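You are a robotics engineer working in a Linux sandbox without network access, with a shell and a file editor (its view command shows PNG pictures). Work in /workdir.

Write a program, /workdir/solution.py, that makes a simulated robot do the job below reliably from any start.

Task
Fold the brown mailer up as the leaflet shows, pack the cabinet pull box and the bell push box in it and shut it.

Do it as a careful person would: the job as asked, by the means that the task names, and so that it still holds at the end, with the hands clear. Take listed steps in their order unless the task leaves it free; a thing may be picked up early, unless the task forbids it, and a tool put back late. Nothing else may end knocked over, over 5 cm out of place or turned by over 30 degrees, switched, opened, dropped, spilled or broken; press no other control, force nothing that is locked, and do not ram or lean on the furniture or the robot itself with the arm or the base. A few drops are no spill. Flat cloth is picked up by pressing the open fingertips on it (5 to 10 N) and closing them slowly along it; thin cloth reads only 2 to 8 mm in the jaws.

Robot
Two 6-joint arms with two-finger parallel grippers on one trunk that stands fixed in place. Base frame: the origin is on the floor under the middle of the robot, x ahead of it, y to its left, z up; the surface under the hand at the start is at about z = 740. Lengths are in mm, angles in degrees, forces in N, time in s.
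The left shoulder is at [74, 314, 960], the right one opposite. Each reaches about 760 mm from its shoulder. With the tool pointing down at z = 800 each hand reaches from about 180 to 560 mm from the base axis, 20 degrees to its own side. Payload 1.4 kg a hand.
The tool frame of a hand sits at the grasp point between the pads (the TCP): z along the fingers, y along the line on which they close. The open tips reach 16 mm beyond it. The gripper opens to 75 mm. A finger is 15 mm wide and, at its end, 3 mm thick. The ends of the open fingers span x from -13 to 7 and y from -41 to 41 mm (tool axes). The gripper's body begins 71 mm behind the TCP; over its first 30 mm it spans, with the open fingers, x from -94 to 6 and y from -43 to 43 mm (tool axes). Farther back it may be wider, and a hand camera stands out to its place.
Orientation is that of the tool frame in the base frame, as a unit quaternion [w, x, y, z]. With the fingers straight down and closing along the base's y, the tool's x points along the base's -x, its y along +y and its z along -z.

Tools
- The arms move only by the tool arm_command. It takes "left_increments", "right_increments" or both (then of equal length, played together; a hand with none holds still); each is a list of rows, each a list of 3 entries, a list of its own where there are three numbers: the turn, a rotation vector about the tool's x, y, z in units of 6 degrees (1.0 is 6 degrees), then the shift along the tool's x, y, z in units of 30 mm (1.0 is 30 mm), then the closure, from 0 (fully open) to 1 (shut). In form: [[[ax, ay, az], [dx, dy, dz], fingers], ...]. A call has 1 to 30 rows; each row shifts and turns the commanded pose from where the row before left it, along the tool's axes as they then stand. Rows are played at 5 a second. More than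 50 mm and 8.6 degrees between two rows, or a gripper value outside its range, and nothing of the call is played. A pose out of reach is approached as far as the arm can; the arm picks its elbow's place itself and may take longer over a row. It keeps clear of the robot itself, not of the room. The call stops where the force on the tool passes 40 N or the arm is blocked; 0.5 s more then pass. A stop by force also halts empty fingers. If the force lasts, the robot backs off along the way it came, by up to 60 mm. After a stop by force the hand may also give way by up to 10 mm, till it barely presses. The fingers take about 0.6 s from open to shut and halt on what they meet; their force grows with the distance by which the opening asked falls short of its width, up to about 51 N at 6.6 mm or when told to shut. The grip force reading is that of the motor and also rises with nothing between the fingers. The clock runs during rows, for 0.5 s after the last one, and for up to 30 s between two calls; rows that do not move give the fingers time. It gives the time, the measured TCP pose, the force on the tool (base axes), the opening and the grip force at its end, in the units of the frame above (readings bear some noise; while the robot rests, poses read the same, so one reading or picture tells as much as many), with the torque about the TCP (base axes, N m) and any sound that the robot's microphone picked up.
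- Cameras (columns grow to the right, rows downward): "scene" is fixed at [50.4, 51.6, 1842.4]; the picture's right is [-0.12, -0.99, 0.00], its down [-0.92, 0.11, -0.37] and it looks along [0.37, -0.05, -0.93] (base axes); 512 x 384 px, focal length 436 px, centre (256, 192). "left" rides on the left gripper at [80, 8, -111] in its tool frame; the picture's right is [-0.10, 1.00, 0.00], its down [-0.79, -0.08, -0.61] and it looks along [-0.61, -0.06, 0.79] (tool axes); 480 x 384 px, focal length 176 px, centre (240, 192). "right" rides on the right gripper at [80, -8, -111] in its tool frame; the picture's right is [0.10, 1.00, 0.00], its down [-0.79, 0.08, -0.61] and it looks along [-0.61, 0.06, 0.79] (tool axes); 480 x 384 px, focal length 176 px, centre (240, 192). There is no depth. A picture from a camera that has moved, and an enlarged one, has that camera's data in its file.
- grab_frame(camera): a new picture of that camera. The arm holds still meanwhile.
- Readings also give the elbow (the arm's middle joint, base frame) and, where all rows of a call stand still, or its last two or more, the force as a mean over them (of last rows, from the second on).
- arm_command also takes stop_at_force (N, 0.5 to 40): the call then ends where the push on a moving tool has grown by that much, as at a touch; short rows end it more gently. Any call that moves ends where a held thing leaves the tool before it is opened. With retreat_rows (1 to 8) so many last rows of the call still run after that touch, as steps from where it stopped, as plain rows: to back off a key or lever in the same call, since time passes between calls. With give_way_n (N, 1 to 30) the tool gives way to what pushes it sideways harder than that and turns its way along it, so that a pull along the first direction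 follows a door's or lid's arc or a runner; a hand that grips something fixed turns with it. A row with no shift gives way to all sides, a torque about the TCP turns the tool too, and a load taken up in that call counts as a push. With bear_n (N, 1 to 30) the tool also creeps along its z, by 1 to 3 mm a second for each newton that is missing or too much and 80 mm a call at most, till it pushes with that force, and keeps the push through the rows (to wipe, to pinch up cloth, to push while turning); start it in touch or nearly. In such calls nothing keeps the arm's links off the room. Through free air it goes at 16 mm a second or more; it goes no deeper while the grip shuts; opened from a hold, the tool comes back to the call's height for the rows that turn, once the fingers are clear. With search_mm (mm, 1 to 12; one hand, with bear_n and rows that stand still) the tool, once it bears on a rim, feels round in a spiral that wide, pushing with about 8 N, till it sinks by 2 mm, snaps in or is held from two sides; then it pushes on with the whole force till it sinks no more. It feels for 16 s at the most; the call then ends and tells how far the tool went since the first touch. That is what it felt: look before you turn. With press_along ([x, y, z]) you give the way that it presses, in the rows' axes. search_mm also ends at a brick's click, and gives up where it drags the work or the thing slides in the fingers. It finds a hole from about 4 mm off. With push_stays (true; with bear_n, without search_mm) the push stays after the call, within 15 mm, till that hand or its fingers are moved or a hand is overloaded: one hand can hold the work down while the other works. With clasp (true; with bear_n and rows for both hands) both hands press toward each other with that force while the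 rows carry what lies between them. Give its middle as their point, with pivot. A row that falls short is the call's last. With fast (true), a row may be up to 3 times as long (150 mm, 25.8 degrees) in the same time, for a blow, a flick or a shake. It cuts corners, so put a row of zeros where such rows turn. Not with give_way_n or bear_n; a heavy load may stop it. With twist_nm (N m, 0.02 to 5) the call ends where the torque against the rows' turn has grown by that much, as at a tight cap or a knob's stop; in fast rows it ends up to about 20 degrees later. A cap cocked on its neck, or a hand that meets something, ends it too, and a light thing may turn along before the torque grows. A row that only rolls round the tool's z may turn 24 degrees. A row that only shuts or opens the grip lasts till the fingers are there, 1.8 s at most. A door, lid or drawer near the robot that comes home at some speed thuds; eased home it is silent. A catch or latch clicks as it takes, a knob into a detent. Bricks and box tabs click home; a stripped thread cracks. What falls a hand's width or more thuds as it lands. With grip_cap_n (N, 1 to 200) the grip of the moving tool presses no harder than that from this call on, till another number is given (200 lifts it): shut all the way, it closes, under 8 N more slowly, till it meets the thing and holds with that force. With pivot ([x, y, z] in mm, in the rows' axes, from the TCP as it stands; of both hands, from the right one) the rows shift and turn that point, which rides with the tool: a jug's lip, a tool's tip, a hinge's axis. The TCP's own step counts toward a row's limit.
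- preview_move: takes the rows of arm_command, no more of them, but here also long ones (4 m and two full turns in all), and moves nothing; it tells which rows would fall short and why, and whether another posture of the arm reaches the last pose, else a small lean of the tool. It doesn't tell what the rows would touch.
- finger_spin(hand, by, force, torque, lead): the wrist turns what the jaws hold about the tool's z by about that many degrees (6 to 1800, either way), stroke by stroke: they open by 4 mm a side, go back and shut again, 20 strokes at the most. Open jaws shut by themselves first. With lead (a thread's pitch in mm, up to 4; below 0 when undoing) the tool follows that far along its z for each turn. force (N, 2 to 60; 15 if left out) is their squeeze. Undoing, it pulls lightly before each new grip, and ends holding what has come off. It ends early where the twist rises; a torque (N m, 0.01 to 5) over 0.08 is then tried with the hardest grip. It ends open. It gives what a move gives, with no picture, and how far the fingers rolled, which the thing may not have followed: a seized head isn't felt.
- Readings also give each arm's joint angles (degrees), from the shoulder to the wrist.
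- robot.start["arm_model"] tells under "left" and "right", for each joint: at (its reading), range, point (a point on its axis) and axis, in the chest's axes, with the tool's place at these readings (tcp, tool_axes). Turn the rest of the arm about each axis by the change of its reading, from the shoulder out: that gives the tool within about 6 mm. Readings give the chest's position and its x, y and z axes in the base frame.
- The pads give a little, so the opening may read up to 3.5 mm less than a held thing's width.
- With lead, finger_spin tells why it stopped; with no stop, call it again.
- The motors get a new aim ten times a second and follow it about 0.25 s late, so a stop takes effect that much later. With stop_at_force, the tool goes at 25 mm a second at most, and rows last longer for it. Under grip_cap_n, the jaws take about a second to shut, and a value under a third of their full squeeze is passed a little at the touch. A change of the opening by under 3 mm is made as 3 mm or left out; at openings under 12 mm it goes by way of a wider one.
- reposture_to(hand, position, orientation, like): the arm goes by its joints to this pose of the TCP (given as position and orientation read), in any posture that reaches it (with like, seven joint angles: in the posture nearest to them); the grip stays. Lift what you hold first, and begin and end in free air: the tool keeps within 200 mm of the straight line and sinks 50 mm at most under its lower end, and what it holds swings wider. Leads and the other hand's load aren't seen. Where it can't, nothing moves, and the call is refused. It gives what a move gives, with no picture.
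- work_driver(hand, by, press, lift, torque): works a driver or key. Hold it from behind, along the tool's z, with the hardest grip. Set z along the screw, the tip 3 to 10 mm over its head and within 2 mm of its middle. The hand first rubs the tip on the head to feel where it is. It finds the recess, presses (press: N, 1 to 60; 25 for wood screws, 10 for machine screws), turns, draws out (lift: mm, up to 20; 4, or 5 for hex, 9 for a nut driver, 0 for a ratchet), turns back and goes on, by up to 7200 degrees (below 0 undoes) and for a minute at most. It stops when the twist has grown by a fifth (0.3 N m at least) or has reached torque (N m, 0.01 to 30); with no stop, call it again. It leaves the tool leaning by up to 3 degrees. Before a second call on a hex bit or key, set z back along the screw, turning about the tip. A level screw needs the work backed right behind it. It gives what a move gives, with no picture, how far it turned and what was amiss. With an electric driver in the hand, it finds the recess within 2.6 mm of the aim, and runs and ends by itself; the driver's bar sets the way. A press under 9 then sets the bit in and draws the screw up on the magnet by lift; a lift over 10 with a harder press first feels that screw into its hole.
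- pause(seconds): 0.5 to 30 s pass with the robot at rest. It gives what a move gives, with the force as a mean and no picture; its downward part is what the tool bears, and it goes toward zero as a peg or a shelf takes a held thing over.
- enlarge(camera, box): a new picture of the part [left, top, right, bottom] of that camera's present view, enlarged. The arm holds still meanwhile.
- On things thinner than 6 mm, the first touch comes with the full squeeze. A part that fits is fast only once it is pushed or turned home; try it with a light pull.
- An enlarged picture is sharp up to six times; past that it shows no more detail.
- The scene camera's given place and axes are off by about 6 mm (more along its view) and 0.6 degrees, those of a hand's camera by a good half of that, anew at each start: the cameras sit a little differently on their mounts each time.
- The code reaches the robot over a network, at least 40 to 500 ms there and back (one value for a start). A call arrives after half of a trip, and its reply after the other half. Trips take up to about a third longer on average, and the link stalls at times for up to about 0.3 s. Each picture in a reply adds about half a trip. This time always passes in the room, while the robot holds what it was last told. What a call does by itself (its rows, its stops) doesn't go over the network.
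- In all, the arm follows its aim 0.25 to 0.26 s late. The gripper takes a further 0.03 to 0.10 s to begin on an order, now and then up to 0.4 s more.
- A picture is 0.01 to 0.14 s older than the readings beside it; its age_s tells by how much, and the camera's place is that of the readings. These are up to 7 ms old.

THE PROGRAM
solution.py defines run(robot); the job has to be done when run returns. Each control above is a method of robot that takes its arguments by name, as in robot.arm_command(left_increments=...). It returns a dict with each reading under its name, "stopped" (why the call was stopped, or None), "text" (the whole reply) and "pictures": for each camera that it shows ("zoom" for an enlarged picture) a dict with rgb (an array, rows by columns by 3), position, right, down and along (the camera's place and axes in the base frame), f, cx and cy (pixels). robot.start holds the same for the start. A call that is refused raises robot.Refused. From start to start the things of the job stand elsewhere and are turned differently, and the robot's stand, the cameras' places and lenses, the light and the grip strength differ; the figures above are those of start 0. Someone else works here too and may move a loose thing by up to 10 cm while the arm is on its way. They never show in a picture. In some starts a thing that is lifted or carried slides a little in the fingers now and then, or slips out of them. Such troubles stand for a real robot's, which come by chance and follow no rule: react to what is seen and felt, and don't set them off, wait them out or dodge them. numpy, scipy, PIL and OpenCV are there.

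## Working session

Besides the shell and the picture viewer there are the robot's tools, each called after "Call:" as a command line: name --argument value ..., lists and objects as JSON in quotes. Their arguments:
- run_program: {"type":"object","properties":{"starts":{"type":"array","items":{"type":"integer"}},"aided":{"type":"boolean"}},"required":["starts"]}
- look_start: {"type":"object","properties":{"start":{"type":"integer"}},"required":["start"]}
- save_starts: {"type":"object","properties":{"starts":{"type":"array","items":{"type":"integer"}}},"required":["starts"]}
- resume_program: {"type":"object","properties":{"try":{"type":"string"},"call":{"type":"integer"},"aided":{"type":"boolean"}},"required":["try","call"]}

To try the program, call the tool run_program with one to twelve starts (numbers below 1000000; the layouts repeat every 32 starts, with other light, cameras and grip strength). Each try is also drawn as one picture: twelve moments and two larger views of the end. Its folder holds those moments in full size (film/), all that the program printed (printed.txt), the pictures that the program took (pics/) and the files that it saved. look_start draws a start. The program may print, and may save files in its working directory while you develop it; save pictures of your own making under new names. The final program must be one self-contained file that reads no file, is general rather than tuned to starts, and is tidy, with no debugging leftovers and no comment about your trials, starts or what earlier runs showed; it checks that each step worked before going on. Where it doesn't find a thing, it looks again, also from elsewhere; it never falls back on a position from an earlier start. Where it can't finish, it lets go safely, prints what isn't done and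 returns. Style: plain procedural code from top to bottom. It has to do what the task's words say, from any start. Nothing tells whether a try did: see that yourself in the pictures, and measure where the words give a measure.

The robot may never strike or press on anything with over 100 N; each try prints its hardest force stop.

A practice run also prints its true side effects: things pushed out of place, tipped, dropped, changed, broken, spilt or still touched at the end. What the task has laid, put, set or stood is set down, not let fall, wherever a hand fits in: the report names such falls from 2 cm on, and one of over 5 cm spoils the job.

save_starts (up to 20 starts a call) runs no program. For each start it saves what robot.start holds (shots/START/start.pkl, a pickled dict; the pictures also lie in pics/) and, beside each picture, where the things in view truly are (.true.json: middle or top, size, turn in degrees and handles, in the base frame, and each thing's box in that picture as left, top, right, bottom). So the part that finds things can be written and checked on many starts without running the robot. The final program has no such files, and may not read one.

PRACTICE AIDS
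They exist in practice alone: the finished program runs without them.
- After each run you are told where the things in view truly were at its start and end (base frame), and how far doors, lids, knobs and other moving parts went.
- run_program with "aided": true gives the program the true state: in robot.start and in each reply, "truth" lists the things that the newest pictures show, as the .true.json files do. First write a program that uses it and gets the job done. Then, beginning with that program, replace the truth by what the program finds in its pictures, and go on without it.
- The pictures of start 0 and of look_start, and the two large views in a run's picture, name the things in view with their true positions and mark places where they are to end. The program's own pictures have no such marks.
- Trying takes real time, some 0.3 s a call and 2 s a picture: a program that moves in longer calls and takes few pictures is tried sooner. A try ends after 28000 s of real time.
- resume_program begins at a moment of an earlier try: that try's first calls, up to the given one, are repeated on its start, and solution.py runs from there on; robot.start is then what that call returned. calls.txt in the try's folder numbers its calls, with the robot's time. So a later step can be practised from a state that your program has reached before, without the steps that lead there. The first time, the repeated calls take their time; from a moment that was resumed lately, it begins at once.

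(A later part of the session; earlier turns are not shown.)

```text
truly, parts that move: brown mailer left inner wall turns from 90 (shut) to 0 (open) degrees: 0 at the start, 0 to 99.1 on the way, 91.8 at the end; brown mailer left wall top turns from 90 (shut) to 0 (open) degrees: 0 at the start, 0 to 99.4 on the way, 87.5 at the end; brown mailer left front ear turns from 90 (shut) to 0 (open) degrees: -0 at the start, -76.8 to 166.3 on the way, 89.5 at the end; brown mailer right inner wall turns from 90 (shut) to 0 (open) degrees: 0 at the start, 0 to 99.2 on the way, 92.6 at the end; brown mailer left outer wall turns from 90 (shut) to 0 (open) degrees: 0 at the start, -0.1 to 90.5 on the way, 89.6 at the end; brown mailer right wall top turns from 90 (shut) to 0 (open) degrees: 0 at the start, -0.1 to 98.2 on the way, 86.8 at the end; brown mailer right back ear turns from 90 (shut) to 0 (open) degrees: 0 at the start, -1.2 to 172 on the way, 89.6 at the end; brown mailer left back ear turns from 90 (shut) to 0 (open) degrees: 0 at the start, -9.7 to 170 on the way, 89.6 at the end
Done: the mailer is folded up and shut, with both boxes in it.

start 206: the program ran to its end; ended at 1694 s after 788 calls; force stops 0; side effects: none; picture: runs/064_start206/film.png
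truly, at the start (base frame, mm): brown mailer middle [277.0, -24.0, 741.0], turned -106.0 degrees; cabinet pull box middle [480.0, 256.0, 750.0], turned -47.0 degrees; brown mailer inside top [281.0, -25.0, 743.0], turned -106.0 degrees; bell push box middle [433.0, -315.0, 750.0], turned 84.0 degrees; brown mailer right back ear middle [334.0, -168.0, 741.0], turned to 0.0 degrees (shut 90.0, open 0.0); brown mailer right lid wing middle [428.0, -184.0, 741.0], turned to 0.0 degrees (shut 90.0, open 0.0); brown mailer right outer wall middle [241.0, -151.0, 741.0], turned to 0.0 degrees (shut 90.0, open 0.0); brown mailer right wall top middle [231.0, -187.0, 741.0], turned to 0.0 degrees (shut 90.0, open 0.0); brown mailer back wall middle [369.0, -50.0, 741.0], turned to -0.0 degrees (shut 90.0, open 0.0); brown mailer right inner wall middle [221.0, -222.0, 741.0], turned to 0.0 degrees (shut 90.0, open 0.0); brown mailer lid middle [459.0, -76.0, 741.0], turned to -0.0 degrees (shut 90.0, open 0.0); brown mailer left front ear middle [221.0, 119.0, 741.0], turned to -0.0 degrees (shut 90.0, open 0.0); brown mailer left outer wall middle [314.0, 103.0, 741.0], turned to 0.0 degrees (shut 90.0, open 0.0); brown mailer left wall top middle [324.0, 138.0, 741.0], turned to 0.0 degrees (shut 90.0, open 0.0); brown mailer left inner wall middle [334.0, 173.0, 741.0], turned to 0.0 degrees (shut 90.0, open 0.0); brown mailer front wall middle [186.0, 2.0, 741.0], turned to 0.0 degrees (shut 90.0, open 0.0)
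truly, at the end (base frame, mm): brown mailer middle [425.0, -24.0, 741.0], turned -89.0 degrees; cabinet pull box middle [462.0, -26.0, 753.0], turned -89.0 degrees; brown mailer inside top [429.0, -24.0, 743.0], turned -89.0 degrees; bell push box middle [413.0, -30.0, 753.0], turned -89.0 degrees; brown mailer left wall top middle [423.0, 71.0, 809.0], turned to 86.3 degrees (shut 90.0, open 0.0); brown mailer right wall top middle [428.0, -119.0, 809.0], turned to 82.3 degrees (shut 90.0, open 0.0); brown mailer left front ear middle [389.0, 70.0, 774.0], turned to 89.5 degrees (shut 90.0, open 0.0); brown mailer right front ear middle [393.0, -120.0, 774.0], turned to 89.6 degrees (shut 90.0, open 0.0); brown mailer left lid wing middle [425.0, 57.0, 782.0], turned to 103.2 degrees (shut 90.0, open 0.0); brown mailer left outer wall middle [423.0, 74.0, 775.0], turned to 89.6 degrees (shut 90.0, open 0.0); brown mailer right lid wing middle [428.0, -108.0, 781.0], turned to 97.4 degrees (shut 90.0, open 0.0); brown mailer left inner wall middle [423.0, 67.0, 776.0], turned to 93.1 degrees (shut 90.0, open 0.0); brown mailer right inner wall middle [427.0, -116.0, 776.0], turned to 97.1 degrees (shut 90.0, open 0.0); brown mailer right outer wall middle [428.0, -123.0, 775.0], turned to 89.6 degrees (shut 90.0, open 0.0); brown mailer lid middle [426.0, -24.0, 806.0], turned to 91.4 degrees (shut 90.0, open 0.0); brown mailer front wall middle [364.0, -26.0, 775.0], turned to 89.4 degrees (shut 90.0, open 0.0)
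truly, parts that move: brown mailer right back ear turns from 90 (shut) to 0 (open) degrees: 0 at the start, -1.2 to 167.2 on the way, 89.6 at the end; brown mailer right lid wing turns from 90 (shut) to 0 (open) degrees: 0 at the start, 0 to 169.5 on the way, 97.4 at the end; brown mailer right outer wall turns from 90 (shut) to 0 (open) degrees: 0 at the start, 0 to 90.5 on the way, 89.6 at the end; brown mailer right wall top turns from 90 (shut) to 0 (open) degrees: 0 at the start, 0 to 98.2 on the way, 82.3 at the end; brown mailer back wall turns from 90 (shut) to 0 (open) degrees: -0 at the start, -0 to 139.4 on the way, 90.8 at the end; brown mailer right inner wall turns from 90 (shut) to 0 (open) degrees: 0 at the start, 0 to 110.6 on the way, 97.1 at the end; brown mailer lid turns from 90 (shut) to 0 (open) degrees: -0 at the start, -1.8 to 91.4 on the way, 91.4 at the end; brown mailer left front ear turns from 90 (shut) to 0 (open) degrees: -0 at the start, -76.5 to 166.3 on the way, 89.5 at the end
Trying again to pack the two boxes: the cabinet pull box has been moved
Done: the mailer is folded up and shut, with both boxes in it.

start 207: the program ran to its end; ended at 1471 s after 853 calls; force stops 0; side effects: none; picture: runs/064_start207/film.png
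truly, at the start (base frame, mm): brown mailer middle [367.0, 112.0, 741.0], turned -91.0 degrees; cabinet pull box middle [473.0, 466.0, 750.0], turned -127.0 degrees; brown mailer inside top [371.0, 112.0, 743.0], turned -91.0 degrees; bell push box middle [520.0, -268.0, 750.0], turned 74.0 degrees; brown mailer left front ear middle [276.0, 236.0, 741.0], turned to -0.0 degrees (shut 90.0, open 0.0); brown mailer front wall middle [273.0, 113.0, 741.0], turned to 0.0 degrees (shut 90.0, open 0.0); brown mailer left outer wall middle [370.0, 244.0, 741.0], turned to 0.0 degrees (shut 90.0, open 0.0); brown mailer left wall top middle [370.0, 281.0, 741.0], turned to 0.0 degrees (shut 90.0, open 0.0); brown mailer left inner wall middle [371.0, 317.0, 741.0], turned to 0.0 degrees (shut 90.0, open 0.0); brown mailer left back ear middle [463.0, 232.0, 741.0], turned to 0.0 degrees (shut 90.0, open 0.0); brown mailer right front ear middle [271.0, -9.0, 741.0], turned to -0.0 degrees (shut 90.0, open 0.0); brown mailer back wall middle [462.0, 110.0, 741.0], turned to -0.0 degrees (shut 90.0, open 0.0); brown mailer right outer wall middle [365.0, -20.0, 741.0], turned to 0.0 degrees (shut 90.0, open 0.0); leaflet middle [726.0, -380.0, 873.0], turned -96.0 degrees; brown mailer right wall top middle [364.0, -57.0, 741.0], turned to 0.0 degrees (shut 90.0, open 0.0); brown mailer right back ear middle [459.0, -13.0, 741.0], turned to 0.0 degrees (shut 90.0, open 0.0)
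truly, at the end (base frame, mm): brown mailer middle [449.0, -16.0, 741.0], turned -89.0 degrees; cabinet pull box middle [486.0, -16.0, 753.0], turned 91.0 degrees; brown mailer inside top [453.0, -16.0, 743.0], turned -89.0 degrees; bell push box middle [438.0, -15.0, 753.0], turned 91.0 degrees; brown mailer left wall top middle [447.0, 79.0, 809.0], turned to 85.7 degrees (shut 90.0, open 0.0); brown mailer right wall top middle [451.0, -111.0, 809.0], turned to 88.5 degrees (shut 90.0, open 0.0); brown mailer left front ear middle [413.0, 78.0, 774.0], turned to 89.5 degrees (shut 90.0, open 0.0); brown mailer right front ear middle [417.0, -112.0, 774.0], turned to 89.5 degrees (shut 90.0, open 0.0); brown mailer left lid wing middle [448.0, 65.0, 782.0], turned to 103.2 degrees (shut 90.0, open 0.0); brown mailer left outer wall middle [447.0, 83.0, 775.0], turned to 89.6 degrees (shut 90.0, open 0.0); brown mailer right lid wing middle [452.0, -100.0, 781.0], turned to 96.8 degrees (shut 90.0, open 0.0); brown mailer left inner wall middle [447.0, 75.0, 776.0], turned to 93.7 degrees (shut 90.0, open 0.0); brown mailer right outer wall middle [451.0, -114.0, 775.0], turned to 89.6 degrees (shut 90.0, open 0.0); brown mailer right inner wall middle [451.0, -107.0, 776.0], turned to 90.9 degrees (shut 90.0, open 0.0); brown mailer lid middle [450.0, -16.0, 806.0], turned to 91.1 degrees (shut 90.0, open 0.0); brown mailer front wall middle [387.0, -17.0, 775.0], turned to 89.3 degrees (shut 90.0, open 0.0)
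truly, parts that move: brown mailer left front ear turns from 90 (shut) to 0 (open) degrees: -0 at the start, -77.9 to 166.8 on the way, 89.5 at the end; brown mailer front wall turns from 90 (shut) to 0 (open) degrees: 0 at the start, -0.2 to 161 on the way, 89.3 at the end; brown mailer left outer wall turns from 90 (shut) to 0 (open) degrees: 0 at the start, 0 to 90.4 on the way, 89.6 at the end; brown mailer left wall top turns from 90 (shut) to 0 (open) degrees: 0 at the start, 0 to 98.3 on the way, 85.7 at the end; brown mailer left inner wall turns from 90 (shut) to 0 (open) degrees: 0 at the start, 0 to 108.2 on the way, 93.7 at the end; brown mailer left back ear turns from 90 (shut) to 0 (open) degrees: 0 at the start, -8.4 to 172 on the way, 89.6 at the end; brown mailer right front ear turns from 90 (shut) to 0 (open) degrees: -0 at the start, -77.9 to 172 on the way, 89.5 at the end; brown mailer back wall turns from 90 (shut) to 0 (open) degrees: -0 at the start, -0 to 140.2 on the way, 91.1 at the end
Trying again to raise the front wall: the edge of the front was missed
Done: the mailer is folded up and shut, with both boxes in it.

start 210: the program ran to its end; ended at 1795 s after 813 calls; force stops 1, the hardest at 40 N; side effects: none; picture: runs/064_start210/film.png
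truly, at the start (base frame, mm): brown mailer middle [363.0, 86.0, 741.0], turned -100.0 degrees; cabinet pull box middle [467.0, 446.0, 750.0], turned -131.0 degrees; brown mailer inside top [367.0, 85.0, 743.0], turned -100.0 degrees; bell push box middle [505.0, -353.0, 750.0], turned 88.0 degrees; brown mailer left inner wall middle [400.0, 288.0, 741.0], turned to 0.0 degrees (shut 90.0, open 0.0); brown mailer left front ear middle [293.0, 223.0, 741.0], turned to -0.0 degrees (shut 90.0, open 0.0); brown mailer left wall top middle [394.0, 252.0, 741.0], turned to 0.0 degrees (shut 90.0, open 0.0); brown mailer left outer wall middle [387.0, 216.0, 741.0], turned to 0.0 degrees (shut 90.0, open 0.0); brown mailer right inner wall middle [326.0, -116.0, 741.0], turned to 0.0 degrees (shut 90.0, open 0.0); brown mailer right wall top middle [333.0, -80.0, 741.0], turned to 0.0 degrees (shut 90.0, open 0.0)
truly, at the end (base frame, mm): brown mailer middle [416.0, 1.0, 741.0], turned -84.0 degrees; cabinet pull box middle [453.0, 1.0, 753.0], turned 96.0 degrees; brown mailer inside top [420.0, 1.0, 743.0], turned -84.0 degrees; bell push box middle [405.0, -6.0, 753.0], turned -85.0 degrees; brown mailer left wall top middle [406.0, 96.0, 809.0], turned to 87.9 degrees (shut 90.0, open 0.0); brown mailer right wall top middle [425.0, -94.0, 809.0], turned to 86.1 degrees (shut 90.0, open 0.0); brown mailer left front ear middle [372.0, 92.0, 774.0], turned to 89.5 degrees (shut 90.0, open 0.0); brown mailer left lid wing middle [408.0, 82.0, 782.0], turned to 103.2 degrees (shut 90.0, open 0.0); brown mailer right front ear middle [391.0, -97.0, 774.0], turned to 89.6 degrees (shut 90.0, open 0.0); brown mailer left outer wall middle [406.0, 99.0, 775.0],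 turned to 89.6 degrees (shut 90.0, open 0.0); brown mailer left inner wall middle [407.0, 92.0, 776.0], turned to 91.5 degrees (shut 90.0, open 0.0); brown mailer right lid wing middle [425.0, -82.0, 781.0], turned to 98.0 degrees (shut 90.0, open 0.0); brown mailer lid middle [416.0, 1.0, 806.0], turned to 91.1 degrees (shut 90.0, open 0.0); brown mailer right outer wall middle [426.0, -97.0, 775.0], turned to 89.6 degrees (shut 90.0, open 0.0); brown mailer right inner wall middle [425.0, -90.0, 776.0], turned to 93.3 degrees (shut 90.0, open 0.0); brown mailer front wall middle [354.0, -5.0, 775.0], turned to 89.2 degrees (shut 90.0, open 0.0)
truly, parts that move: brown mailer left inner wall turns from 90 (shut) to 0 (open) degrees: 0 at the start, 0 to 108.7 on the way, 91.5 at the end; brown mailer left front ear turns from 90 (shut) to 0 (open) degrees: -0 at the start, -74.6 to 172 on the way, 89.5 at the end; brown mailer left wall top turns from 90 (shut) to 0 (open) degrees: 0 at the start, 0 to 98.6 on the way, 87.9 at the end; brown mailer left outer wall turns from 90 (shut) to 0 (open) degrees: 0 at the start, 0 to 90.4 on the way, 89.6 at the end; brown mailer right inner wall turns from 90 (shut) to 0 (open) degrees: 0 at the start, 0 to 99.5 on the way, 93.3 at the end; brown mailer right wall top turns from 90 (shut) to 0 (open) degrees: 0 at the start, 0 to 98.6 on the way, 86.1 at the end; brown mailer front wall turns from 90 (shut) to 0 (open) degrees: 0 at the start, 0 to 160 on the way, 89.2 at the end; brown mailer left back ear turns from 90 (shut) to 0 (open) degrees: 0 at the start, -6.7 to 162.8 on the way, 89.6 at the end
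Trying again to raise the front wall: stopped in row 7 (left hand): the force on the tool passed its limit at 40 N (the readings are from after the stop); the commanded pose is now the measured one
Done: the mailer is folded up and shut, with both boxes in it.

start 212: the program ran to its end; ended at 1366 s after 784 calls; force stops 0; side effects: none; picture: runs/064_start212/film.png
truly, at the start (base frame, mm): brown mailer middle [417.0, -41.0, 741.0], turned -74.0 degrees; cabinet pull box middle [576.0, 367.0, 750.0], turned -140.0 degrees; brown mailer inside top [421.0, -39.0, 743.0], turned -74.0 degrees; bell push box middle [427.0, -357.0, 750.0], turned 77.0 degrees; brown mailer right front ear middle [362.0, -185.0, 741.0], turned to -0.0 degrees (shut 90.0, open 0.0); brown mailer front wall middle [326.0, -67.0, 741.0], turned to 0.0 degrees (shut 90.0, open 0.0); brown mailer right outer wall middle [454.0, -167.0, 741.0], turned to 0.0 degrees (shut 90.0, open 0.0); brown mailer right wall top middle [465.0, -203.0, 741.0], turned to 0.0 degrees (shut 90.0, open 0.0); brown mailer right inner wall middle [475.0, -237.0, 741.0], turned to 0.0 degrees (shut 90.0, open 0.0); brown mailer left front ear middle [292.0, 50.0, 741.0], turned to -0.0 degrees (shut 90.0, open 0.0); brown mailer right back ear middle [541.0, -132.0, 741.0], turned to 0.0 degrees (shut 90.0, open 0.0); brown mailer back wall middle [508.0, -14.0, 741.0], turned to -0.0 degrees (shut 90.0, open 0.0); brown mailer left outer wall middle [379.0, 86.0, 741.0], turned to 0.0 degrees (shut 90.0, open 0.0); brown mailer left wall top middle [369.0, 121.0, 741.0], turned to 0.0 degrees (shut 90.0, open 0.0); brown mailer left inner wall middle [359.0, 156.0, 741.0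], turned to 0.0 degrees (shut 90.0, open 0.0); brown mailer left back ear middle [472.0, 103.0, 741.0], turned to 0.0 degrees (shut 90.0, open 0.0)
truly, at the end (base frame, mm): brown mailer middle [444.0, -9.0, 741.0], turned -86.0 degrees; cabinet pull box middle [480.0, -7.0, 753.0], turned 93.0 degrees; brown mailer inside top [448.0, -8.0, 743.0], turned -86.0 degrees; bell push box middle [430.0, -19.0, 753.0], turned -86.0 degrees; brown mailer left wall top middle [438.0, 86.0, 809.0], turned to 86.0 degrees (shut 90.0, open 0.0); brown mailer right wall top middle [450.0, -104.0, 809.0], turned to 85.5 degrees (shut 90.0, open 0.0); brown mailer left front ear middle [404.0, 84.0, 774.0], turned to 89.5 degrees (shut 90.0, open 0.0); brown mailer right front ear middle [416.0, -106.0, 774.0], turned to 89.5 degrees (shut 90.0, open 0.0); brown mailer left lid wing middle [440.0, 72.0, 782.0], turned to 103.2 degrees (shut 90.0, open 0.0); brown mailer left outer wall middle [438.0, 90.0, 775.0], turned to 89.6 degrees (shut 90.0, open 0.0); brown mailer left inner wall middle [438.0, 83.0, 776.0], turned to 93.3 degrees (shut 90.0, open 0.0); brown mailer right lid wing middle [450.0, -94.0, 781.0], turned to 93.5 degrees (shut 90.0, open 0.0); brown mailer right outer wall middle [450.0, -107.0, 775.0], turned to 89.6 degrees (shut 90.0, open 0.0); brown mailer right inner wall middle [450.0, -100.0, 776.0], turned to 93.9 degrees (shut 90.0, open 0.0); brown mailer lid middle [444.0, -9.0, 806.0], turned to 91.3 degrees (shut 90.0, open 0.0); brown mailer front wall middle [382.0, -13.0, 775.0], turned to 89.3 degrees (shut 90.0, open 0.0)
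truly, parts that move: brown mailer right front ear turns from 90 (shut) to 0 (open) degrees: -0 at the start, -76.8 to 163.6 on the way, 89.5 at the end; brown mailer front wall turns from 90 (shut) to 0 (open) degrees: 0 at the start, 0 to 160.9 on the way, 89.3 at the end; brown mailer right outer wall turns from 90 (shut) to 0 (open) degrees: 0 at the start, 0 to 90.5 on the way, 89.6 at the end; brown mailer right wall top turns from 90 (shut) to 0 (open) degrees: 0 at the start, 0 to 98.6 on the way, 85.5 at the end; brown mailer right inner wall turns from 90 (shut) to 0 (open) degrees: 0 at the start, 0 to 108.3 on the way, 93.9 at the end; brown mailer left front ear turns from 90 (shut) to 0 (open) degrees: -0 at the start, -77.5 to 167 on the way, 89.5 at the end; brown mailer right back ear turns from 90 (shut) to 0 (open) degrees: 0 at the start, -1.2 to 162.6 on the way, 89.6 at the end; brown mailer back wall turns from 90 (shut) to 0 (open) degrees: -0 at the start, -0 to 139.7 on the way, 90.9 at the end
Done: the mailer is folded up and shut, with both boxes in it.

start 213: the program ran to its end; ended at 1724 s after 815 calls; force stops 0; side effects: none; picture: runs/064_start213/film.png
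truly, at the start (base frame, mm): brown mailer middle [288.0, 41.0, 741.0], turned -126.0 degrees; cabinet pull box middle [473.0, 355.0, 750.0], turned 151.0 degrees; brown mailer inside top [292.0, 39.0, 743.0], turned -126.0 degrees; bell push box middle [286.0, -301.0, 750.0], turned -39.0 degrees; brown mailer right back ear middle [291.0, -113.0, 741.0], turned to 0.0 degrees (shut 90.0, open 0.0); brown mailer right lid wing middle [374.0, -161.0, 741.0], turned to 0.0 degrees (shut 90.0, open 0.0); brown mailer right outer wall middle [210.0, -65.0, 741.0], turned to 0.0 degrees (shut 90.0, open 0.0); brown mailer back wall middle [365.0, -15.0, 741.0], turned to -0.0 degrees (shut 90.0, open 0.0); brown mailer right wall top middle [188.0, -95.0, 741.0], turned to 0.0 degrees (shut 90.0, open 0.0); brown mailer lid middle [440.0, -70.0, 741.0], turned to -0.0 degrees (shut 90.0, open 0.0); brown mailer right inner wall middle [167.0, -124.0, 741.0], turned to 0.0 degrees (shut 90.0, open 0.0); brown mailer tuck flap middle [513.0, -124.0, 741.0], turned to -0.0 degrees (shut 90.0, open 0.0); brown mailer right front ear middle [140.0, -2.0, 741.0], turned to -0.0 degrees (shut 90.0, open 0.0); brown mailer front wall middle [212.0, 97.0, 741.0], turned to 0.0 degrees (shut 90.0, open 0.0); brown mailer left back ear middle [436.0, 84.0, 741.0], turned to 0.0 degrees (shut 90.0, open 0.0); brown mailer left lid wing middle [507.0, 19.0, 741.0], turned to 0.0 degrees (shut 90.0, open 0.0)
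truly, at the end (base frame, mm): brown mailer middle [429.0, -30.0, 741.0], turned -80.0 degrees; brown mailer left wall top middle [413.0, 64.0, 809.0], turned to 80.9 degrees (shut 90.0, open 0.0); brown mailer right wall top middle [446.0, -123.0, 809.0], turned to 86.7 degrees (shut 90.0, open 0.0); brown mailer left lid wing middle [416.0, 51.0, 782.0], turned to 103.2 degrees (shut 90.0, open 0.0); brown mailer left outer wall middle [412.0, 67.0, 775.0], turned to 89.7 degrees (shut 90.0, open 0.0); brown mailer left inner wall middle [413.0, 60.0, 777.0], turned to 98.4 degrees (shut 90.0, open 0.0); brown mailer right front ear middle [412.0, -129.0, 774.0], turned to 89.5 degrees (shut 90.0, open 0.0); brown mailer right lid wing middle [445.0, -112.0, 781.0], turned to 96.6 degrees (shut 90.0, open 0.0); brown mailer lid middle [430.0, -29.0, 806.0], turned to 91.2 degrees (shut 90.0, open 0.0); brown mailer right inner wall middle [445.0, -120.0, 776.0], turned to 92.7 degrees (shut 90.0, open 0.0); brown mailer right outer wall middle [446.0, -127.0, 775.0], turned to 89.6 degrees (shut 90.0, open 0.0); brown mailer front wall middle [368.0, -40.0, 775.0], turned to 89.3 degrees (shut 90.0, open 0.0); brown mailer tuck flap middle [371.0, -40.0, 774.0], turned to 88.4 degrees (shut 90.0, open 0.0); brown mailer back wall middle [489.0, -19.0, 775.0], turned to 91.0 degrees (shut 90.0, open 0.0); leaflet middle [686.0, -311.0, 873.0], turned -105.0 degrees
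truly, parts that move: brown mailer right back ear turns from 90 (shut) to 0 (open) degrees: 0 at the start, -1.2 to 171.8 on the way, 89.6 at the end; brown mailer right lid wing turns from 90 (shut) to 0 (open) degrees: 0 at the start, 0 to 168.7 on the way, 96.6 at the end; brown mailer right outer wall turns from 90 (shut) to 0 (open) degrees: 0 at the start, 0 to 90.6 on the way, 89.6 at the end; brown mailer back wall turns from 90 (shut) to 0 (open) degrees: -0 at the start, -0.1 to 140.1 on the way, 91 at the end; brown mailer right wall top turns from 90 (shut) to 0 (open) degrees: 0 at the start, 0 to 98.1 on the way, 86.7 at the end; brown mailer lid turns from 90 (shut) to 0 (open) degrees: -0 at the start, -5 to 91.3 on the way, 91.2 at the end; brown mailer right inner wall turns from 90 (shut) to 0 (open) degrees: 0 at the start, 0 to 99.2 on the way, 92.7 at the end; brown mailer tuck flap turns from 90 (shut) to 0 (open) degrees: -0 at the start, -0 to 114.8 on the way, 88.4 at the end
Done: the mailer is folded up and shut, with both boxes in it.

start 214: the program ran to its end; ended at 1328 s after 780 calls; force stops 0; side effects: none; picture: runs/064_start214/film.png
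truly, at the start (base frame, mm): brown mailer middle [437.0, -9.0, 741.0], turned -48.0 degrees; cabinet pull box middle [297.0, 267.0, 750.0], turned -173.0 degrees; brown mailer inside top [440.0, -6.0, 743.0], turned -48.0 degrees; bell push box middle [401.0, -363.0, 750.0], turned 46.0 degrees; brown mailer left inner wall middle [301.0, 144.0, 741.0], turned to 0.0 degrees (shut 90.0, open 0.0); brown mailer left wall top middle [325.0, 117.0, 741.0], turned to 0.0 degrees (shut 90.0, open 0.0); brown mailer left outer wall middle [349.0, 89.0, 741.0], turned to 0.0 degrees (shut 90.0, open 0.0); brown mailer left front ear middle [286.0, 20.0, 741.0], turned to -0.0 degrees (shut 90.0, open 0.0); brown mailer left back ear middle [426.0, 145.0, 741.0], turned to 0.0 degrees (shut 90.0, open 0.0); brown mailer front wall middle [366.0, -72.0, 741.0], turned to 0.0 degrees (shut 90.0, open 0.0); brown mailer right front ear middle [449.0, -163.0, 741.0], turned to -0.0 degrees (shut 90.0, open 0.0); brown mailer left lid wing middle [504.0, 200.0, 741.0], turned to 0.0 degrees (shut 90.0, open 0.0); brown mailer back wall middle [508.0, 54.0, 741.0], turned to -0.0 degrees (shut 90.0, open 0.0); brown mailer right outer wall middle [525.0, -108.0, 741.0], turned to 0.0 degrees (shut 90.0, open 0.0); brown mailer right wall top middle [550.0, -135.0, 741.0], turned to 0.0 degrees (shut 90.0, open 0.0); brown mailer lid middle [578.0, 116.0, 741.0], turned to -0.0 degrees (shut 90.0, open 0.0)
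truly, at the end (base frame, mm): brown mailer middle [444.0, -25.0, 741.0], turned -86.0 degrees; cabinet pull box middle [481.0, -24.0, 753.0], turned 94.0 degrees; brown mailer inside top [448.0, -24.0, 743.0], turned -86.0 degrees; bell push box middle [434.0, -37.0, 753.0], turned 94.0 degrees; brown mailer left wall top middle [437.0, 70.0, 809.0], turned to 86.6 degrees (shut 90.0, open 0.0); brown mailer right wall top middle [452.0, -120.0, 809.0], turned to 83.0 degrees (shut 90.0, open 0.0); brown mailer left front ear middle [403.0, 68.0, 774.0], turned to 89.5 degrees (shut 90.0, open 0.0); brown mailer left lid wing middle [439.0, 56.0, 782.0], turned to 103.2 degrees (shut 90.0, open 0.0); brown mailer left outer wall middle [437.0, 74.0, 775.0], turned to 89.6 degrees (shut 90.0, open 0.0); brown mailer right front ear middle [418.0, -122.0, 774.0], turned to 89.6 degrees (shut 90.0, open 0.0); brown mailer left inner wall middle [437.0, 67.0, 776.0], turned to 92.8 degrees (shut 90.0, open 0.0); brown mailer right lid wing middle [452.0, -109.0, 781.0], turned to 95.5 degrees (shut 90.0, open 0.0); brown mailer lid middle [445.0, -25.0, 806.0], turned to 91.1 degrees (shut 90.0, open 0.0); brown mailer right inner wall middle [451.0, -116.0, 776.0], turned to 96.3 degrees (shut 90.0, open 0.0); brown mailer right outer wall middle [452.0, -123.0, 775.0], turned to 89.6 degrees (shut 90.0, open 0.0); brown mailer front wall middle [383.0, -29.0, 775.0], turned to 89.2 degrees (shut 90.0, open 0.0)
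truly, parts that move: brown mailer left inner wall turns from 90 (shut) to 0 (open) degrees: 0 at the start, 0 to 99.1 on the way, 92.8 at the end; brown mailer left wall top turns from 90 (shut) to 0 (open) degrees: 0 at the start, 0 to 99.2 on the way, 86.6 at the end; brown mailer left outer wall turns from 90 (shut) to 0 (open) degrees: 0 at the start, 0 to 90.4 on the way, 89.6 at the end; brown mailer left front ear turns from 90 (shut) to 0 (open) degrees: -0 at the start, -75.8 to 172 on the way, 89.5 at the end; brown mailer left back ear turns from 90 (shut) to 0 (open) degrees: 0 at the start, -7 to 168.4 on the way, 89.6 at the end; brown mailer front wall turns from 90 (shut) to 0 (open) degrees: 0 at the start, 0 to 160.4 on the way, 89.2 at the end; brown mailer right front ear turns from 90 (shut) to 0 (open) degrees: -0 at the start, -74.2 to 172 on the way, 89.6 at the end; brown mailer left lid wing turns from 90 (shut) to 0 (open) degrees: 0 at the start, -32.7 to 172 on the way, 103.2 at the end
Done: the mailer is folded up and shut, with both boxes in it.

start 217: the program ran to its end; ended at 1336 s after 758 calls; force stops 0; side effects: none; picture: runs/064_start217/film.png
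truly, at the start (base frame, mm): brown mailer middle [339.0, 65.0, 741.0], turned -80.0 degrees; cabinet pull box middle [558.0, 447.0, 750.0], turned 70.0 degrees; brown mailer inside top [342.0, 66.0, 743.0], turned -80.0 degrees; bell push box middle [427.0, -230.0, 750.0], turned -174.0 degrees; brown mailer right wall top middle [368.0, -101.0, 741.0], turned to 0.0 degrees (shut 90.0, open 0.0); brown mailer right outer wall middle [362.0, -65.0, 741.0], turned to 0.0 degrees (shut 90.0, open 0.0); brown mailer right inner wall middle [375.0, -137.0, 741.0], turned to 0.0 degrees (shut 90.0, open 0.0); brown mailer right front ear middle [268.0, -72.0, 741.0], turned to -0.0 degrees (shut 90.0, open 0.0); brown mailer right back ear middle [452.0, -39.0, 741.0], turned to 0.0 degrees (shut 90.0, open 0.0); brown mailer front wall middle [245.0, 48.0, 741.0], turned to 0.0 degrees (shut 90.0, open 0.0); brown mailer back wall middle [432.0, 82.0, 741.0], turned to -0.0 degrees (shut 90.0, open 0.0); brown mailer right lid wing middle [544.0, -12.0, 741.0], turned to 0.0 degrees (shut 90.0, open 0.0); brown mailer lid middle [524.0, 98.0, 741.0], turned to -0.0 degrees (shut 90.0, open 0.0); brown mailer left front ear middle [225.0, 169.0, 741.0], turned to -0.0 degrees (shut 90.0, open 0.0); brown mailer left outer wall middle [315.0, 195.0, 741.0], turned to 0.0 degrees (shut 90.0, open 0.0); brown mailer left inner wall middle [302.0, 267.0, 741.0], turned to 0.0 degrees (shut 90.0, open 0.0)
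truly, at the end (base frame, mm): brown mailer middle [439.0, -4.0, 741.0], turned -84.0 degrees; cabinet pull box middle [474.0, 1.0, 753.0], turned -85.0 degrees; brown mailer inside top [443.0, -4.0, 743.0], turned -84.0 degrees; bell push box middle [427.0, -14.0, 753.0], turned -85.0 degrees; brown mailer left wall top middle [430.0, 90.0, 809.0], turned to 81.8 degrees (shut 90.0, open 0.0); brown mailer right wall top middle [448.0, -99.0, 809.0], turned to 87.1 degrees (shut 90.0, open 0.0); brown mailer left front ear middle [396.0, 87.0, 774.0], turned to 89.6 degrees (shut 90.0, open 0.0); brown mailer right front ear middle [414.0, -102.0, 774.0], turned to 89.5 degrees (shut 90.0, open 0.0); brown mailer left lid wing middle [432.0, 77.0, 782.0], turned to 103.2 degrees (shut 90.0, open 0.0); brown mailer left outer wall middle [429.0, 94.0, 775.0], turned to 89.6 degrees (shut 90.0, open 0.0); brown mailer left inner wall middle [430.0, 87.0, 776.0], turned to 97.6 degrees (shut 90.0, open 0.0); brown mailer right lid wing middle [448.0, -89.0, 781.0], turned to 95.0 degrees (shut 90.0, open 0.0); brown mailer right outer wall middle [449.0, -102.0, 775.0], turned to 89.6 degrees (shut 90.0, open 0.0); brown mailer right inner wall middle [448.0, -95.0, 776.0], turned to 92.3 degrees (shut 90.0, open 0.0); brown mailer lid middle [440.0, -4.0, 806.0], turned to 91.5 degrees (shut 90.0, open 0.0); brown mailer front wall middle [377.0, -10.0, 775.0], turned to 89.4 degrees (shut 90.0, open 0.0)
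truly, parts that move: brown mailer right wall top turns from 90 (shut) to 0 (open) degrees: 0 at the start, 0 to 98.7 on the way, 87.1 at the end; brown mailer right outer wall turns from 90 (shut) to 0 (open) degrees: 0 at the start, 0 to 90.5 on the way, 89.6 at the end; brown mailer right inner wall turns from 90 (shut) to 0 (open) degrees: 0 at the start, 0 to 105.5 on the way, 92.3 at the end; brown mailer right front ear turns from 90 (shut) to 0 (open) degrees: -0 at the start, -75.4 to 164.1 on the way, 89.5 at the end; brown mailer right back ear turns from 90 (shut) to 0 (open) degrees: 0 at the start, -1.2 to 168.1 on the way, 89.6 at the end; brown mailer front wall turns from 90 (shut) to 0 (open) degrees: 0 at the start, 0 to 160.4 on the way, 89.4 at the end; brown mailer back wall turns from 90 (shut) to 0 (open) degrees: -0 at the start, -0 to 139.6 on the way, 90.7 at the end; brown mailer right lid wing turns from 90 (shut) to 0 (open) degrees: 0 at the start, 0 to 168.6 on the way, 95 at the end
Done: the mailer is folded up and shut, with both boxes in it.

start 218: the program ran to its end; ended at 1705 s after 807 calls; force stops 0; side effects: none; picture: runs/064_start218/film.png
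truly, at the start (base frame, mm): brown mailer middle [377.0, 66.0, 741.0], turned -62.0 degrees; cabinet pull box middle [465.0, 366.0, 750.0], turned 50.0 degrees; brown mailer inside top [380.0, 68.0, 743.0], turned -62.0 degrees; bell push box middle [315.0, -433.0, 750.0], turned -126.0 degrees; brown mailer left outer wall middle [314.0, 182.0, 741.0], turned to 0.0 degrees (shut 90.0, open 0.0); brown mailer left front ear middle [236.0, 129.0, 741.0], turned to -0.0 degrees (shut 90.0, open 0.0); brown mailer left wall top middle [297.0, 215.0, 741.0], turned to 0.0 degrees (shut 90.0, open 0.0); brown mailer left inner wall middle [280.0, 247.0, 741.0], turned to 0.0 degrees (shut 90.0, open 0.0); brown mailer left back ear middle [401.0, 218.0, 741.0], turned to 0.0 degrees (shut 90.0, open 0.0); brown mailer front wall middle [294.0, 21.0, 741.0], turned to 0.0 degrees (shut 90.0, open 0.0); brown mailer back wall middle [461.0, 111.0, 741.0], turned to -0.0 degrees (shut 90.0, open 0.0); brown mailer left lid wing middle [490.0, 254.0, 741.0], turned to 0.0 degrees (shut 90.0, open 0.0); brown mailer right front ear middle [353.0, -86.0, 741.0], turned to -0.0 degrees (shut 90.0, open 0.0); brown mailer right outer wall middle [440.0, -50.0, 741.0], turned to 0.0 degrees (shut 90.0, open 0.0); brown mailer lid middle [543.0, 155.0, 741.0], turned to -0.0 degrees (shut 90.0, open 0.0); brown mailer right back ear middle [517.0, 3.0, 741.0], turned to 0.0 degrees (shut 90.0, open 0.0)
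truly, at the end (base frame, mm): brown mailer middle [436.0, -9.0, 741.0], turned -86.0 degrees; cabinet pull box middle [470.0, -16.0, 753.0], turned -85.0 degrees; brown mailer inside top [440.0, -9.0, 743.0], turned -86.0 degrees; bell push box middle [419.0, -19.0, 753.0], turned 94.0 degrees; brown mailer left wall top middle [429.0, 86.0, 809.0], turned to 86.0 degrees (shut 90.0, open 0.0); brown mailer right wall top middle [442.0, -104.0, 809.0], turned to 84.9 degrees (shut 90.0, open 0.0); brown mailer left front ear middle [395.0, 83.0, 774.0], turned to 89.6 degrees (shut 90.0, open 0.0); brown mailer right front ear middle [408.0, -106.0, 774.0], turned to 89.6 degrees (shut 90.0, open 0.0); brown mailer left lid wing middle [431.0, 72.0, 782.0], turned to 103.2 degrees (shut 90.0, open 0.0); brown mailer left outer wall middle [429.0, 89.0, 775.0], turned to 89.6 degrees (shut 90.0, open 0.0); brown mailer left inner wall middle [429.0, 82.0, 776.0], turned to 93.4 degrees (shut 90.0, open 0.0); brown mailer right lid wing middle [443.0, -93.0, 781.0], turned to 96.0 degrees (shut 90.0, open 0.0); brown mailer right outer wall middle [442.0, -107.0, 775.0], turned to 89.6 degrees (shut 90.0, open 0.0); brown mailer right inner wall middle [442.0, -100.0, 776.0], turned to 94.5 degrees (shut 90.0, open 0.0); brown mailer lid middle [436.0, -9.0, 806.0], turned to 91.5 degrees (shut 90.0, open 0.0); brown mailer front wall middle [374.0, -13.0, 775.0], turned to 89.4 degrees (shut 90.0, open 0.0)
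truly, parts that move: brown mailer left outer wall turns from 90 (shut) to 0 (open) degrees: 0 at the start, 0 to 90.4 on the way, 89.6 at the end; brown mailer left front ear turns from 90 (shut) to 0 (open) degrees: -0 at the start, -77.5 to 172 on the way, 89.6 at the end; brown mailer left wall top turns from 90 (shut) to 0 (open) degrees: 0 at the start, 0 to 98.3 on the way, 86 at the end; brown mailer left inner wall turns from 90 (shut) to 0 (open) degrees: 0 at the start, 0 to 108.6 on the way, 93.4 at the end; brown mailer left back ear turns from 90 (shut) to 0 (open) degrees: 0 at the start, -7.3 to 168 on the way, 89.6 at the end; brown mailer front wall turns from 90 (shut) to 0 (open) degrees: 0 at the start, 0 to 160.9 on the way, 89.4 at the end; brown mailer back wall turns from 90 (shut) to 0 (open) degrees: -0 at the start, -0 to 139.6 on the way, 90.7 at the end; brown mailer left lid wing turns from 90 (shut) to 0 (open) degrees: 0 at the start, -32.9 to 172 on the way, 103.2 at the end
Trying again to shut the lid: the wing was missed
Done: the mailer is folded up and shut, with both boxes in it.

start 220: the program ran to its end; ended at 1346 s after 779 calls; force stops 0; side effects: none; picture: runs/064_start220/film.png
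truly, at the start (base frame, mm): brown mailer middle [336.0, -106.0, 741.0], turned -53.0 degrees; cabinet pull box middle [296.0, 257.0, 750.0], turned 60.0 degrees; brown mailer inside top [339.0, -104.0, 743.0], turned -53.0 degrees; bell push box middle [461.0, -389.0, 750.0], turned -6.0 degrees; brown mailer left wall top middle [236.0, 30.0, 741.0], turned to 0.0 degrees (shut 90.0, open 0.0); brown mailer left outer wall middle [257.0, 0.0, 741.0], turned to 0.0 degrees (shut 90.0, open 0.0); brown mailer left inner wall middle [214.0, 59.0, 741.0], turned to 0.0 degrees (shut 90.0, open 0.0); brown mailer left back ear middle [338.0, 48.0, 741.0], turned to 0.0 degrees (shut 90.0, open 0.0); brown mailer left front ear middle [188.0, -64.0, 741.0], turned to -0.0 degrees (shut 90.0, open 0.0); brown mailer left lid wing middle [421.0, 96.0, 741.0], turned to 0.0 degrees (shut 90.0, open 0.0); brown mailer back wall middle [413.0, -49.0, 741.0], turned to -0.0 degrees (shut 90.0, open 0.0); brown mailer front wall middle [260.0, -163.0, 741.0], turned to 0.0 degrees (shut 90.0, open 0.0); brown mailer lid middle [488.0, 6.0, 741.0], turned to -0.0 degrees (shut 90.0, open 0.0); brown mailer right back ear middle [484.0, -149.0, 741.0], turned to 0.0 degrees (shut 90.0, open 0.0); brown mailer right outer wall middle [415.0, -212.0, 741.0], turned to 0.0 degrees (shut 90.0, open 0.0); brown mailer tuck flap middle [560.0, 60.0, 741.0], turned to -0.0 degrees (shut 90.0, open 0.0)
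truly, at the end (base frame, mm): brown mailer middle [449.0, 1.0, 741.0], turned -83.0 degrees; cabinet pull box middle [485.0, 3.0, 753.0], turned -84.0 degrees; brown mailer inside top [453.0, 1.0, 743.0], turned -83.0 degrees; bell push box middle [438.0, -8.0, 753.0], turned 96.0 degrees; brown mailer left wall top middle [438.0, 95.0, 809.0], turned to 84.3 degrees (shut 90.0, open 0.0); brown mailer right wall top middle [460.0, -94.0, 809.0], turned to 87.0 degrees (shut 90.0, open 0.0); brown mailer left front ear middle [404.0, 91.0, 774.0], turned to 89.5 degrees (shut 90.0, open 0.0); brown mailer right front ear middle [426.0, -98.0, 774.0], turned to 89.5 degrees (shut 90.0, open 0.0); brown mailer left lid wing middle [440.0, 82.0, 782.0], turned to 103.2 degrees (shut 90.0, open 0.0); brown mailer left outer wall middle [437.0, 99.0, 775.0], turned to 89.6 degrees (shut 90.0, open 0.0); brown mailer left inner wall middle [438.0, 92.0, 776.0], turned to 95.0 degrees (shut 90.0, open 0.0); brown mailer right lid wing middle [459.0, -83.0, 781.0], turned to 95.8 degrees (shut 90.0, open 0.0); brown mailer right outer wall middle [460.0, -97.0, 775.0], turned to 89.6 degrees (shut 90.0, open 0.0); brown mailer right inner wall middle [459.0, -90.0, 776.0], turned to 92.4 degrees (shut 90.0, open 0.0); brown mailer lid middle [449.0, 1.0, 806.0], turned to 91.1 degrees (shut 90.0, open 0.0); brown mailer front wall middle [387.0, -6.0, 775.0], turned to 89.3 degrees (shut 90.0, open 0.0)
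truly, parts that move: brown mailer left wall top turns from 90 (shut) to 0 (open) degrees: 0 at the start, 0 to 98.3 on the way, 84.3 at the end; brown mailer left outer wall turns from 90 (shut) to 0 (open) degrees: 0 at the start, 0 to 90.4 on the way, 89.6 at the end; brown mailer left inner wall turns from 90 (shut) to 0 (open) degrees: 0 at the start, 0 to 111.5 on the way, 95 at the end; brown mailer left back ear turns from 90 (shut) to 0 (open) degrees: 0 at the start, -7.4 to 168 on the way, 89.6 at the end; brown mailer left front ear turns from 90 (shut) to 0 (open) degrees: -0 at the start, -76.4 to 166.6 on the way, 89.5 at the end; brown mailer left lid wing turns from 90 (shut) to 0 (open) degrees: 0 at the start, -32.4 to 172 on the way, 103.2 at the end; brown mailer back wall turns from 90 (shut) to 0 (open) degrees: -0 at the start, -0 to 139.7 on the way, 91.1 at the end; brown mailer front wall turns from 90 (shut) to 0 (open) degrees: 0 at the start, 0 to 160.6 on the way, 89.3 at the end
Done: the mailer is folded up and shut, with both boxes in it.
```

```bash
cd /workdir; ls runs/064_start213 runs/064_start213/film; ls runs/064_start213/pics | tail -40 | tr '\n' ' '; for s in 160 168 170 172 179 165 190 177 169 166 189; do echo "== $s"; grep "seat [lr]\|wing 90 l" runs/061_start$s/trace.txt | cut -c1-130 | sed -n '1,2p;$p'; done
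```

```text
runs/064_start213:
calls.txt
film
film.png
pics
printed.txt
solution.py

runs/064_start213/film:
00_0s.png
01_50s.png
02_97s.png
03_164s.png
04_260s.png
05_413s.png
06_576s.png
07_749s.png
08_923s.png
09_1136s.png
10_1401s.png
11_1724s.png
708_zoom.json 708_zoom.png 711_right.json 711_right.png 724_zoom.json 724_zoom.png 726_zoom.json 726_zoom.png 747_zoom.json 747_zoom.png 749_zoom.json 749_zoom.png 781_zoom.json 781_zoom.png 783_zoom.json 783_zoom.png 790_zoom.json 790_zoom.png 791_zoom.json 791_zoom.png 794_left.json 794_left.png 807_zoom.json 807_zoom.png 809_zoom.json 809_zoom.png 826_zoom.json 826_zoom.png 828_zoom.json 828_zoom.png 840_zoom.json 840_zoom.png 841_zoom.json 841_zoom.png 844_right.json 844_right.png 878_zoom.json 878_zoom.png 879_zoom.json 879_zoom.png == 160
    . seat r tip=97,-18,66 err=2,-10,-5 F=1,2,17 g=3 448,12,741,-93,0 back=87.6 LBE=86 LFE=94 LO=27 LW=-3 RW=22
    . seat l tip=-97,-17,66 err=-2,-9,-5 F=-0,0,16 g=4 438,-1,741,-91,0 front=88.2 LT=86 LW=-3
    . wing 90 l tip=-89,24,116 err=1,3,6 F=-6,-1,1 g=48 448,-25,741,-90,0 flap=46 LW=104 lid=24 RW=98
== 168
    . seat r tip=100,-14,69 err=5,-6,-2 F=1,2,18 g=4 435,43,741,-109,0 LO=31 LW=-4 RI=95 RT=84
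    . seat l tip=-98,-15,67 err=-3,-7,-5 F=2,-2,16 g=4 435,0,741,-92,0 front=88.2 LW=-4
    . wing 90 l tip=-88,25,117 err=2,4,6 F=-6,-2,2 g=49 448,-29,741,-88,0 flap=47 LW=104 lid=26 RW=96
== 170
    . seat r tip=97,-15,68 err=2,-7,-3 F=1,0,17 g=4 426,21,742,-88,0 LFE=94 LO=32 LW=-3 RW=17
    . seat l tip=-99,-17,69 err=-4,-9,-2 F=-1,1,16 g=3 428,16,741,-88,0 front=88.0 LI=98 LT=82 LW=-3
    . wing 90 l tip=-90,24,116 err=0,2,5 F=-6,-2,1 g=49 450,-2,741,-88,0 flap=47 LT=83 LW=104 lid=25 RW=96
== 172
    . seat r tip=97,-16,68 err=2,-8,-3 F=-0,0,16 g=4 431,-2,741,-91,0 LFE=100 LO=32 LW=-3 RI=94
    . seat l tip=-100,-15,68 err=-5,-7,-3 F=-2,-0,16 g=4 433,-4,741,-92,0 front=87.5 LW=-3
    . wing 90 l tip=-81,18,124 err=9,-4,14 F=-6,-1,1 g=48 442,-28,741,-89,0 flap=46 LW=104 lid=26 RW=97
== 179
    . seat r tip=99,-14,69 err=4,-6,-2 F=1,-0,16 g=4 429,52,741,-107,0 LFE=100 LO=32 LW=-4 RI=97 RT=82
    . seat l tip=-98,-15,68 err=-3,-7,-3 F=-0,0,17 g=4 431,8,741,-91,0 front=88.3 LW=-4 RI=97 RT=82
    . wing 90 l tip=-80,17,121 err=10,-5,11 F=-6,-2,0 g=49 432,-19,741,-89,0 flap=48 LW=104 lid=24 RT=83 RW=97
== 165
    . seat r tip=98,-15,68 err=3,-7,-3 F=-2,0,15 g=4 421,0,741,-92,0 LFE=97 LO=32 LW=-3
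    . seat l tip=-98,-16,68 err=-3,-8,-3 F=-0,0,16 g=4 426,-1,741,-92,0 front=87.9 LI=94 LT=86 LW=-3
    . wing 90 l tip=-88,22,115 err=3,0,4 F=-5,-1,3 g=49 437,-20,741,-89,0 flap=47 LW=104 lid=27 RW=97
== 190
    . seat r tip=98,-16,69 err=3,-8,-2 F=2,0,18 g=4 422,3,741,-91,0 LFE=101 LO=32 LW=-3
    . seat l tip=-97,-15,69 err=-2,-7,-2 F=1,-0,16 g=4 426,1,741,-92,0 front=88.2 LI=96 LT=84 LW=-3
    . wing 90 l tip=-88,21,115 err=2,-0,5 F=-4,-2,1 g=49 440,-14,741,-88,0 flap=47 LW=104 lid=26 RW=96
== 177
    . seat r tip=98,-17,67 err=3,-9,-4 F=-0,1,15 g=4 435,16,741,-86,0 LFE=97 LO=31 LW=-3 RW=21
    . seat l tip=-97,-15,68 err=-2,-7,-3 F=1,-1,15 g=4 432,11,741,-90,0 front=87.8 LW=-4
    . wing 90 l tip=-88,21,119 err=2,-1,9 F=-5,-1,2 g=49 442,-6,741,-88,0 flap=46 LW=104 lid=24 RW=96
== 169
    . seat r tip=98,-16,69 err=3,-8,-2 F=2,1,18 g=4 433,3,741,-91,0 LO=32 LW=-3 RI=99 RT=80
    . seat l tip=-95,-13,68 err=-0,-5,-3 F=3,-2,17 g=3 434,2,741,-92,0 front=87.6 LW=-3 RI=99 RT=81
    . wing 90 l tip=-90,21,115 err=0,-1,5 F=-6,-2,2 g=49 448,-20,741,-86,0 flap=47 LW=104 lid=25 RT=81 RW=96
== 166
    . seat r tip=98,-16,68 err=2,-8,-3 F=2,1,18 g=4 413,18,741,-88,0 LFE=94 LO=32 LW=-3 RI=95 RT=84
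    . seat l tip=-97,-14,70 err=-2,-6,-1 F=0,-0,18 g=4 416,17,741,-89,0 front=88.0 LW=-3
    . wing 90 l tip=-89,22,110 err=1,0,-1 F=-4,-2,2 g=49 433,-1,741,-86,0 flap=47 LW=104 lid=26 RW=96
== 189
    . seat r tip=100,-17,68 err=5,-9,-3 F=1,-0,18 g=4 430,-8,741,-94,0 LO=32 LW=-3 RI=98 RT=81
    . seat l tip=-99,-17,67 err=-4,-9,-4 F=1,-2,16 g=5 427,-11,742,-94,0 front=88.4 LT=86 LW=-3 RI=98 RT=81
    . wing 90 l tip=-89,25,117 err=1,3,6 F=-5,-1,1 g=48 440,-22,741,-89,0 flap=47 LW=104 lid=23 RT=82 RW=96
```

View /workdir/runs/064_start213/film.png

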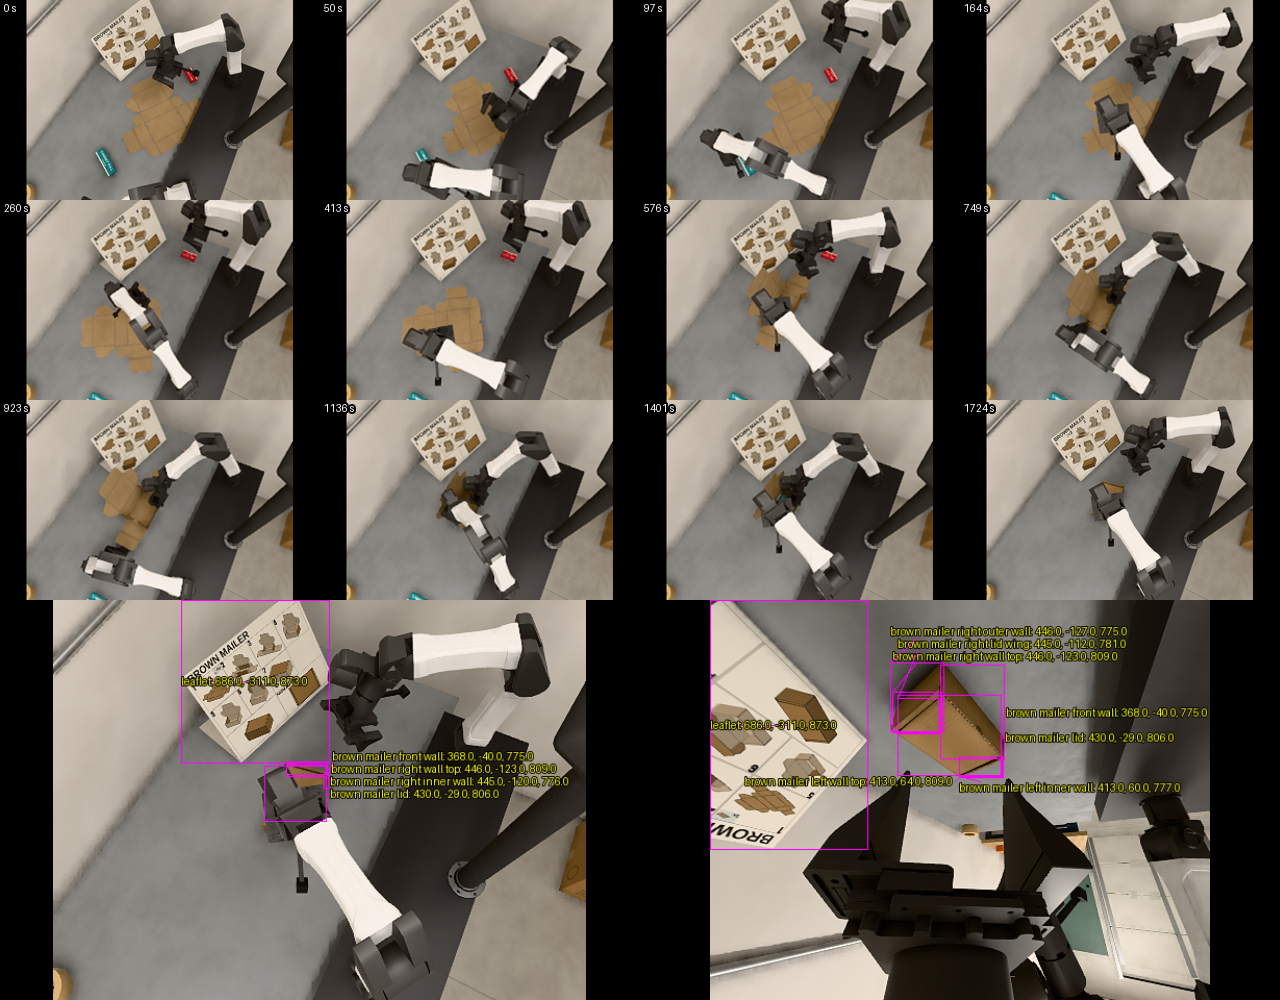

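```bash
cd /workdir && python3 - <<'P'
import glob,cv2,numpy as np,os,json
ins,ends=[],[]
for d in sorted(glob.glob('runs/064_start*')):
    fs=sorted(glob.glob(d+'/pics/*.png'),key=lambda f:int(os.path.basename(f).split('_')[0]))
    right=[f for f in fs if f.endswith('_right.png')]
    def teal(f):
        a=cv2.imread(f).astype(int); return ((a[...,0]>a[...,2]+25)&(a[...,1]>a[...,2]+25)).sum()
    pick=max(right[-7:],key=teal)
    for f,l in ((pick,ins),(fs[-1],ends)):
        a=cv2.resize(cv2.imread(f),(300,240)); cv2.putText(a,d[-3:],(4,18),0,0.6,(0,255,255),2); l.append(a)
rows=[np.hstack(l[i:i+6]) for i in (0,6) for l in (ins,ends)]
cv2.imwrite('pics/check064.png',np.vstack(rows))
P
```

```text
(no output)
```

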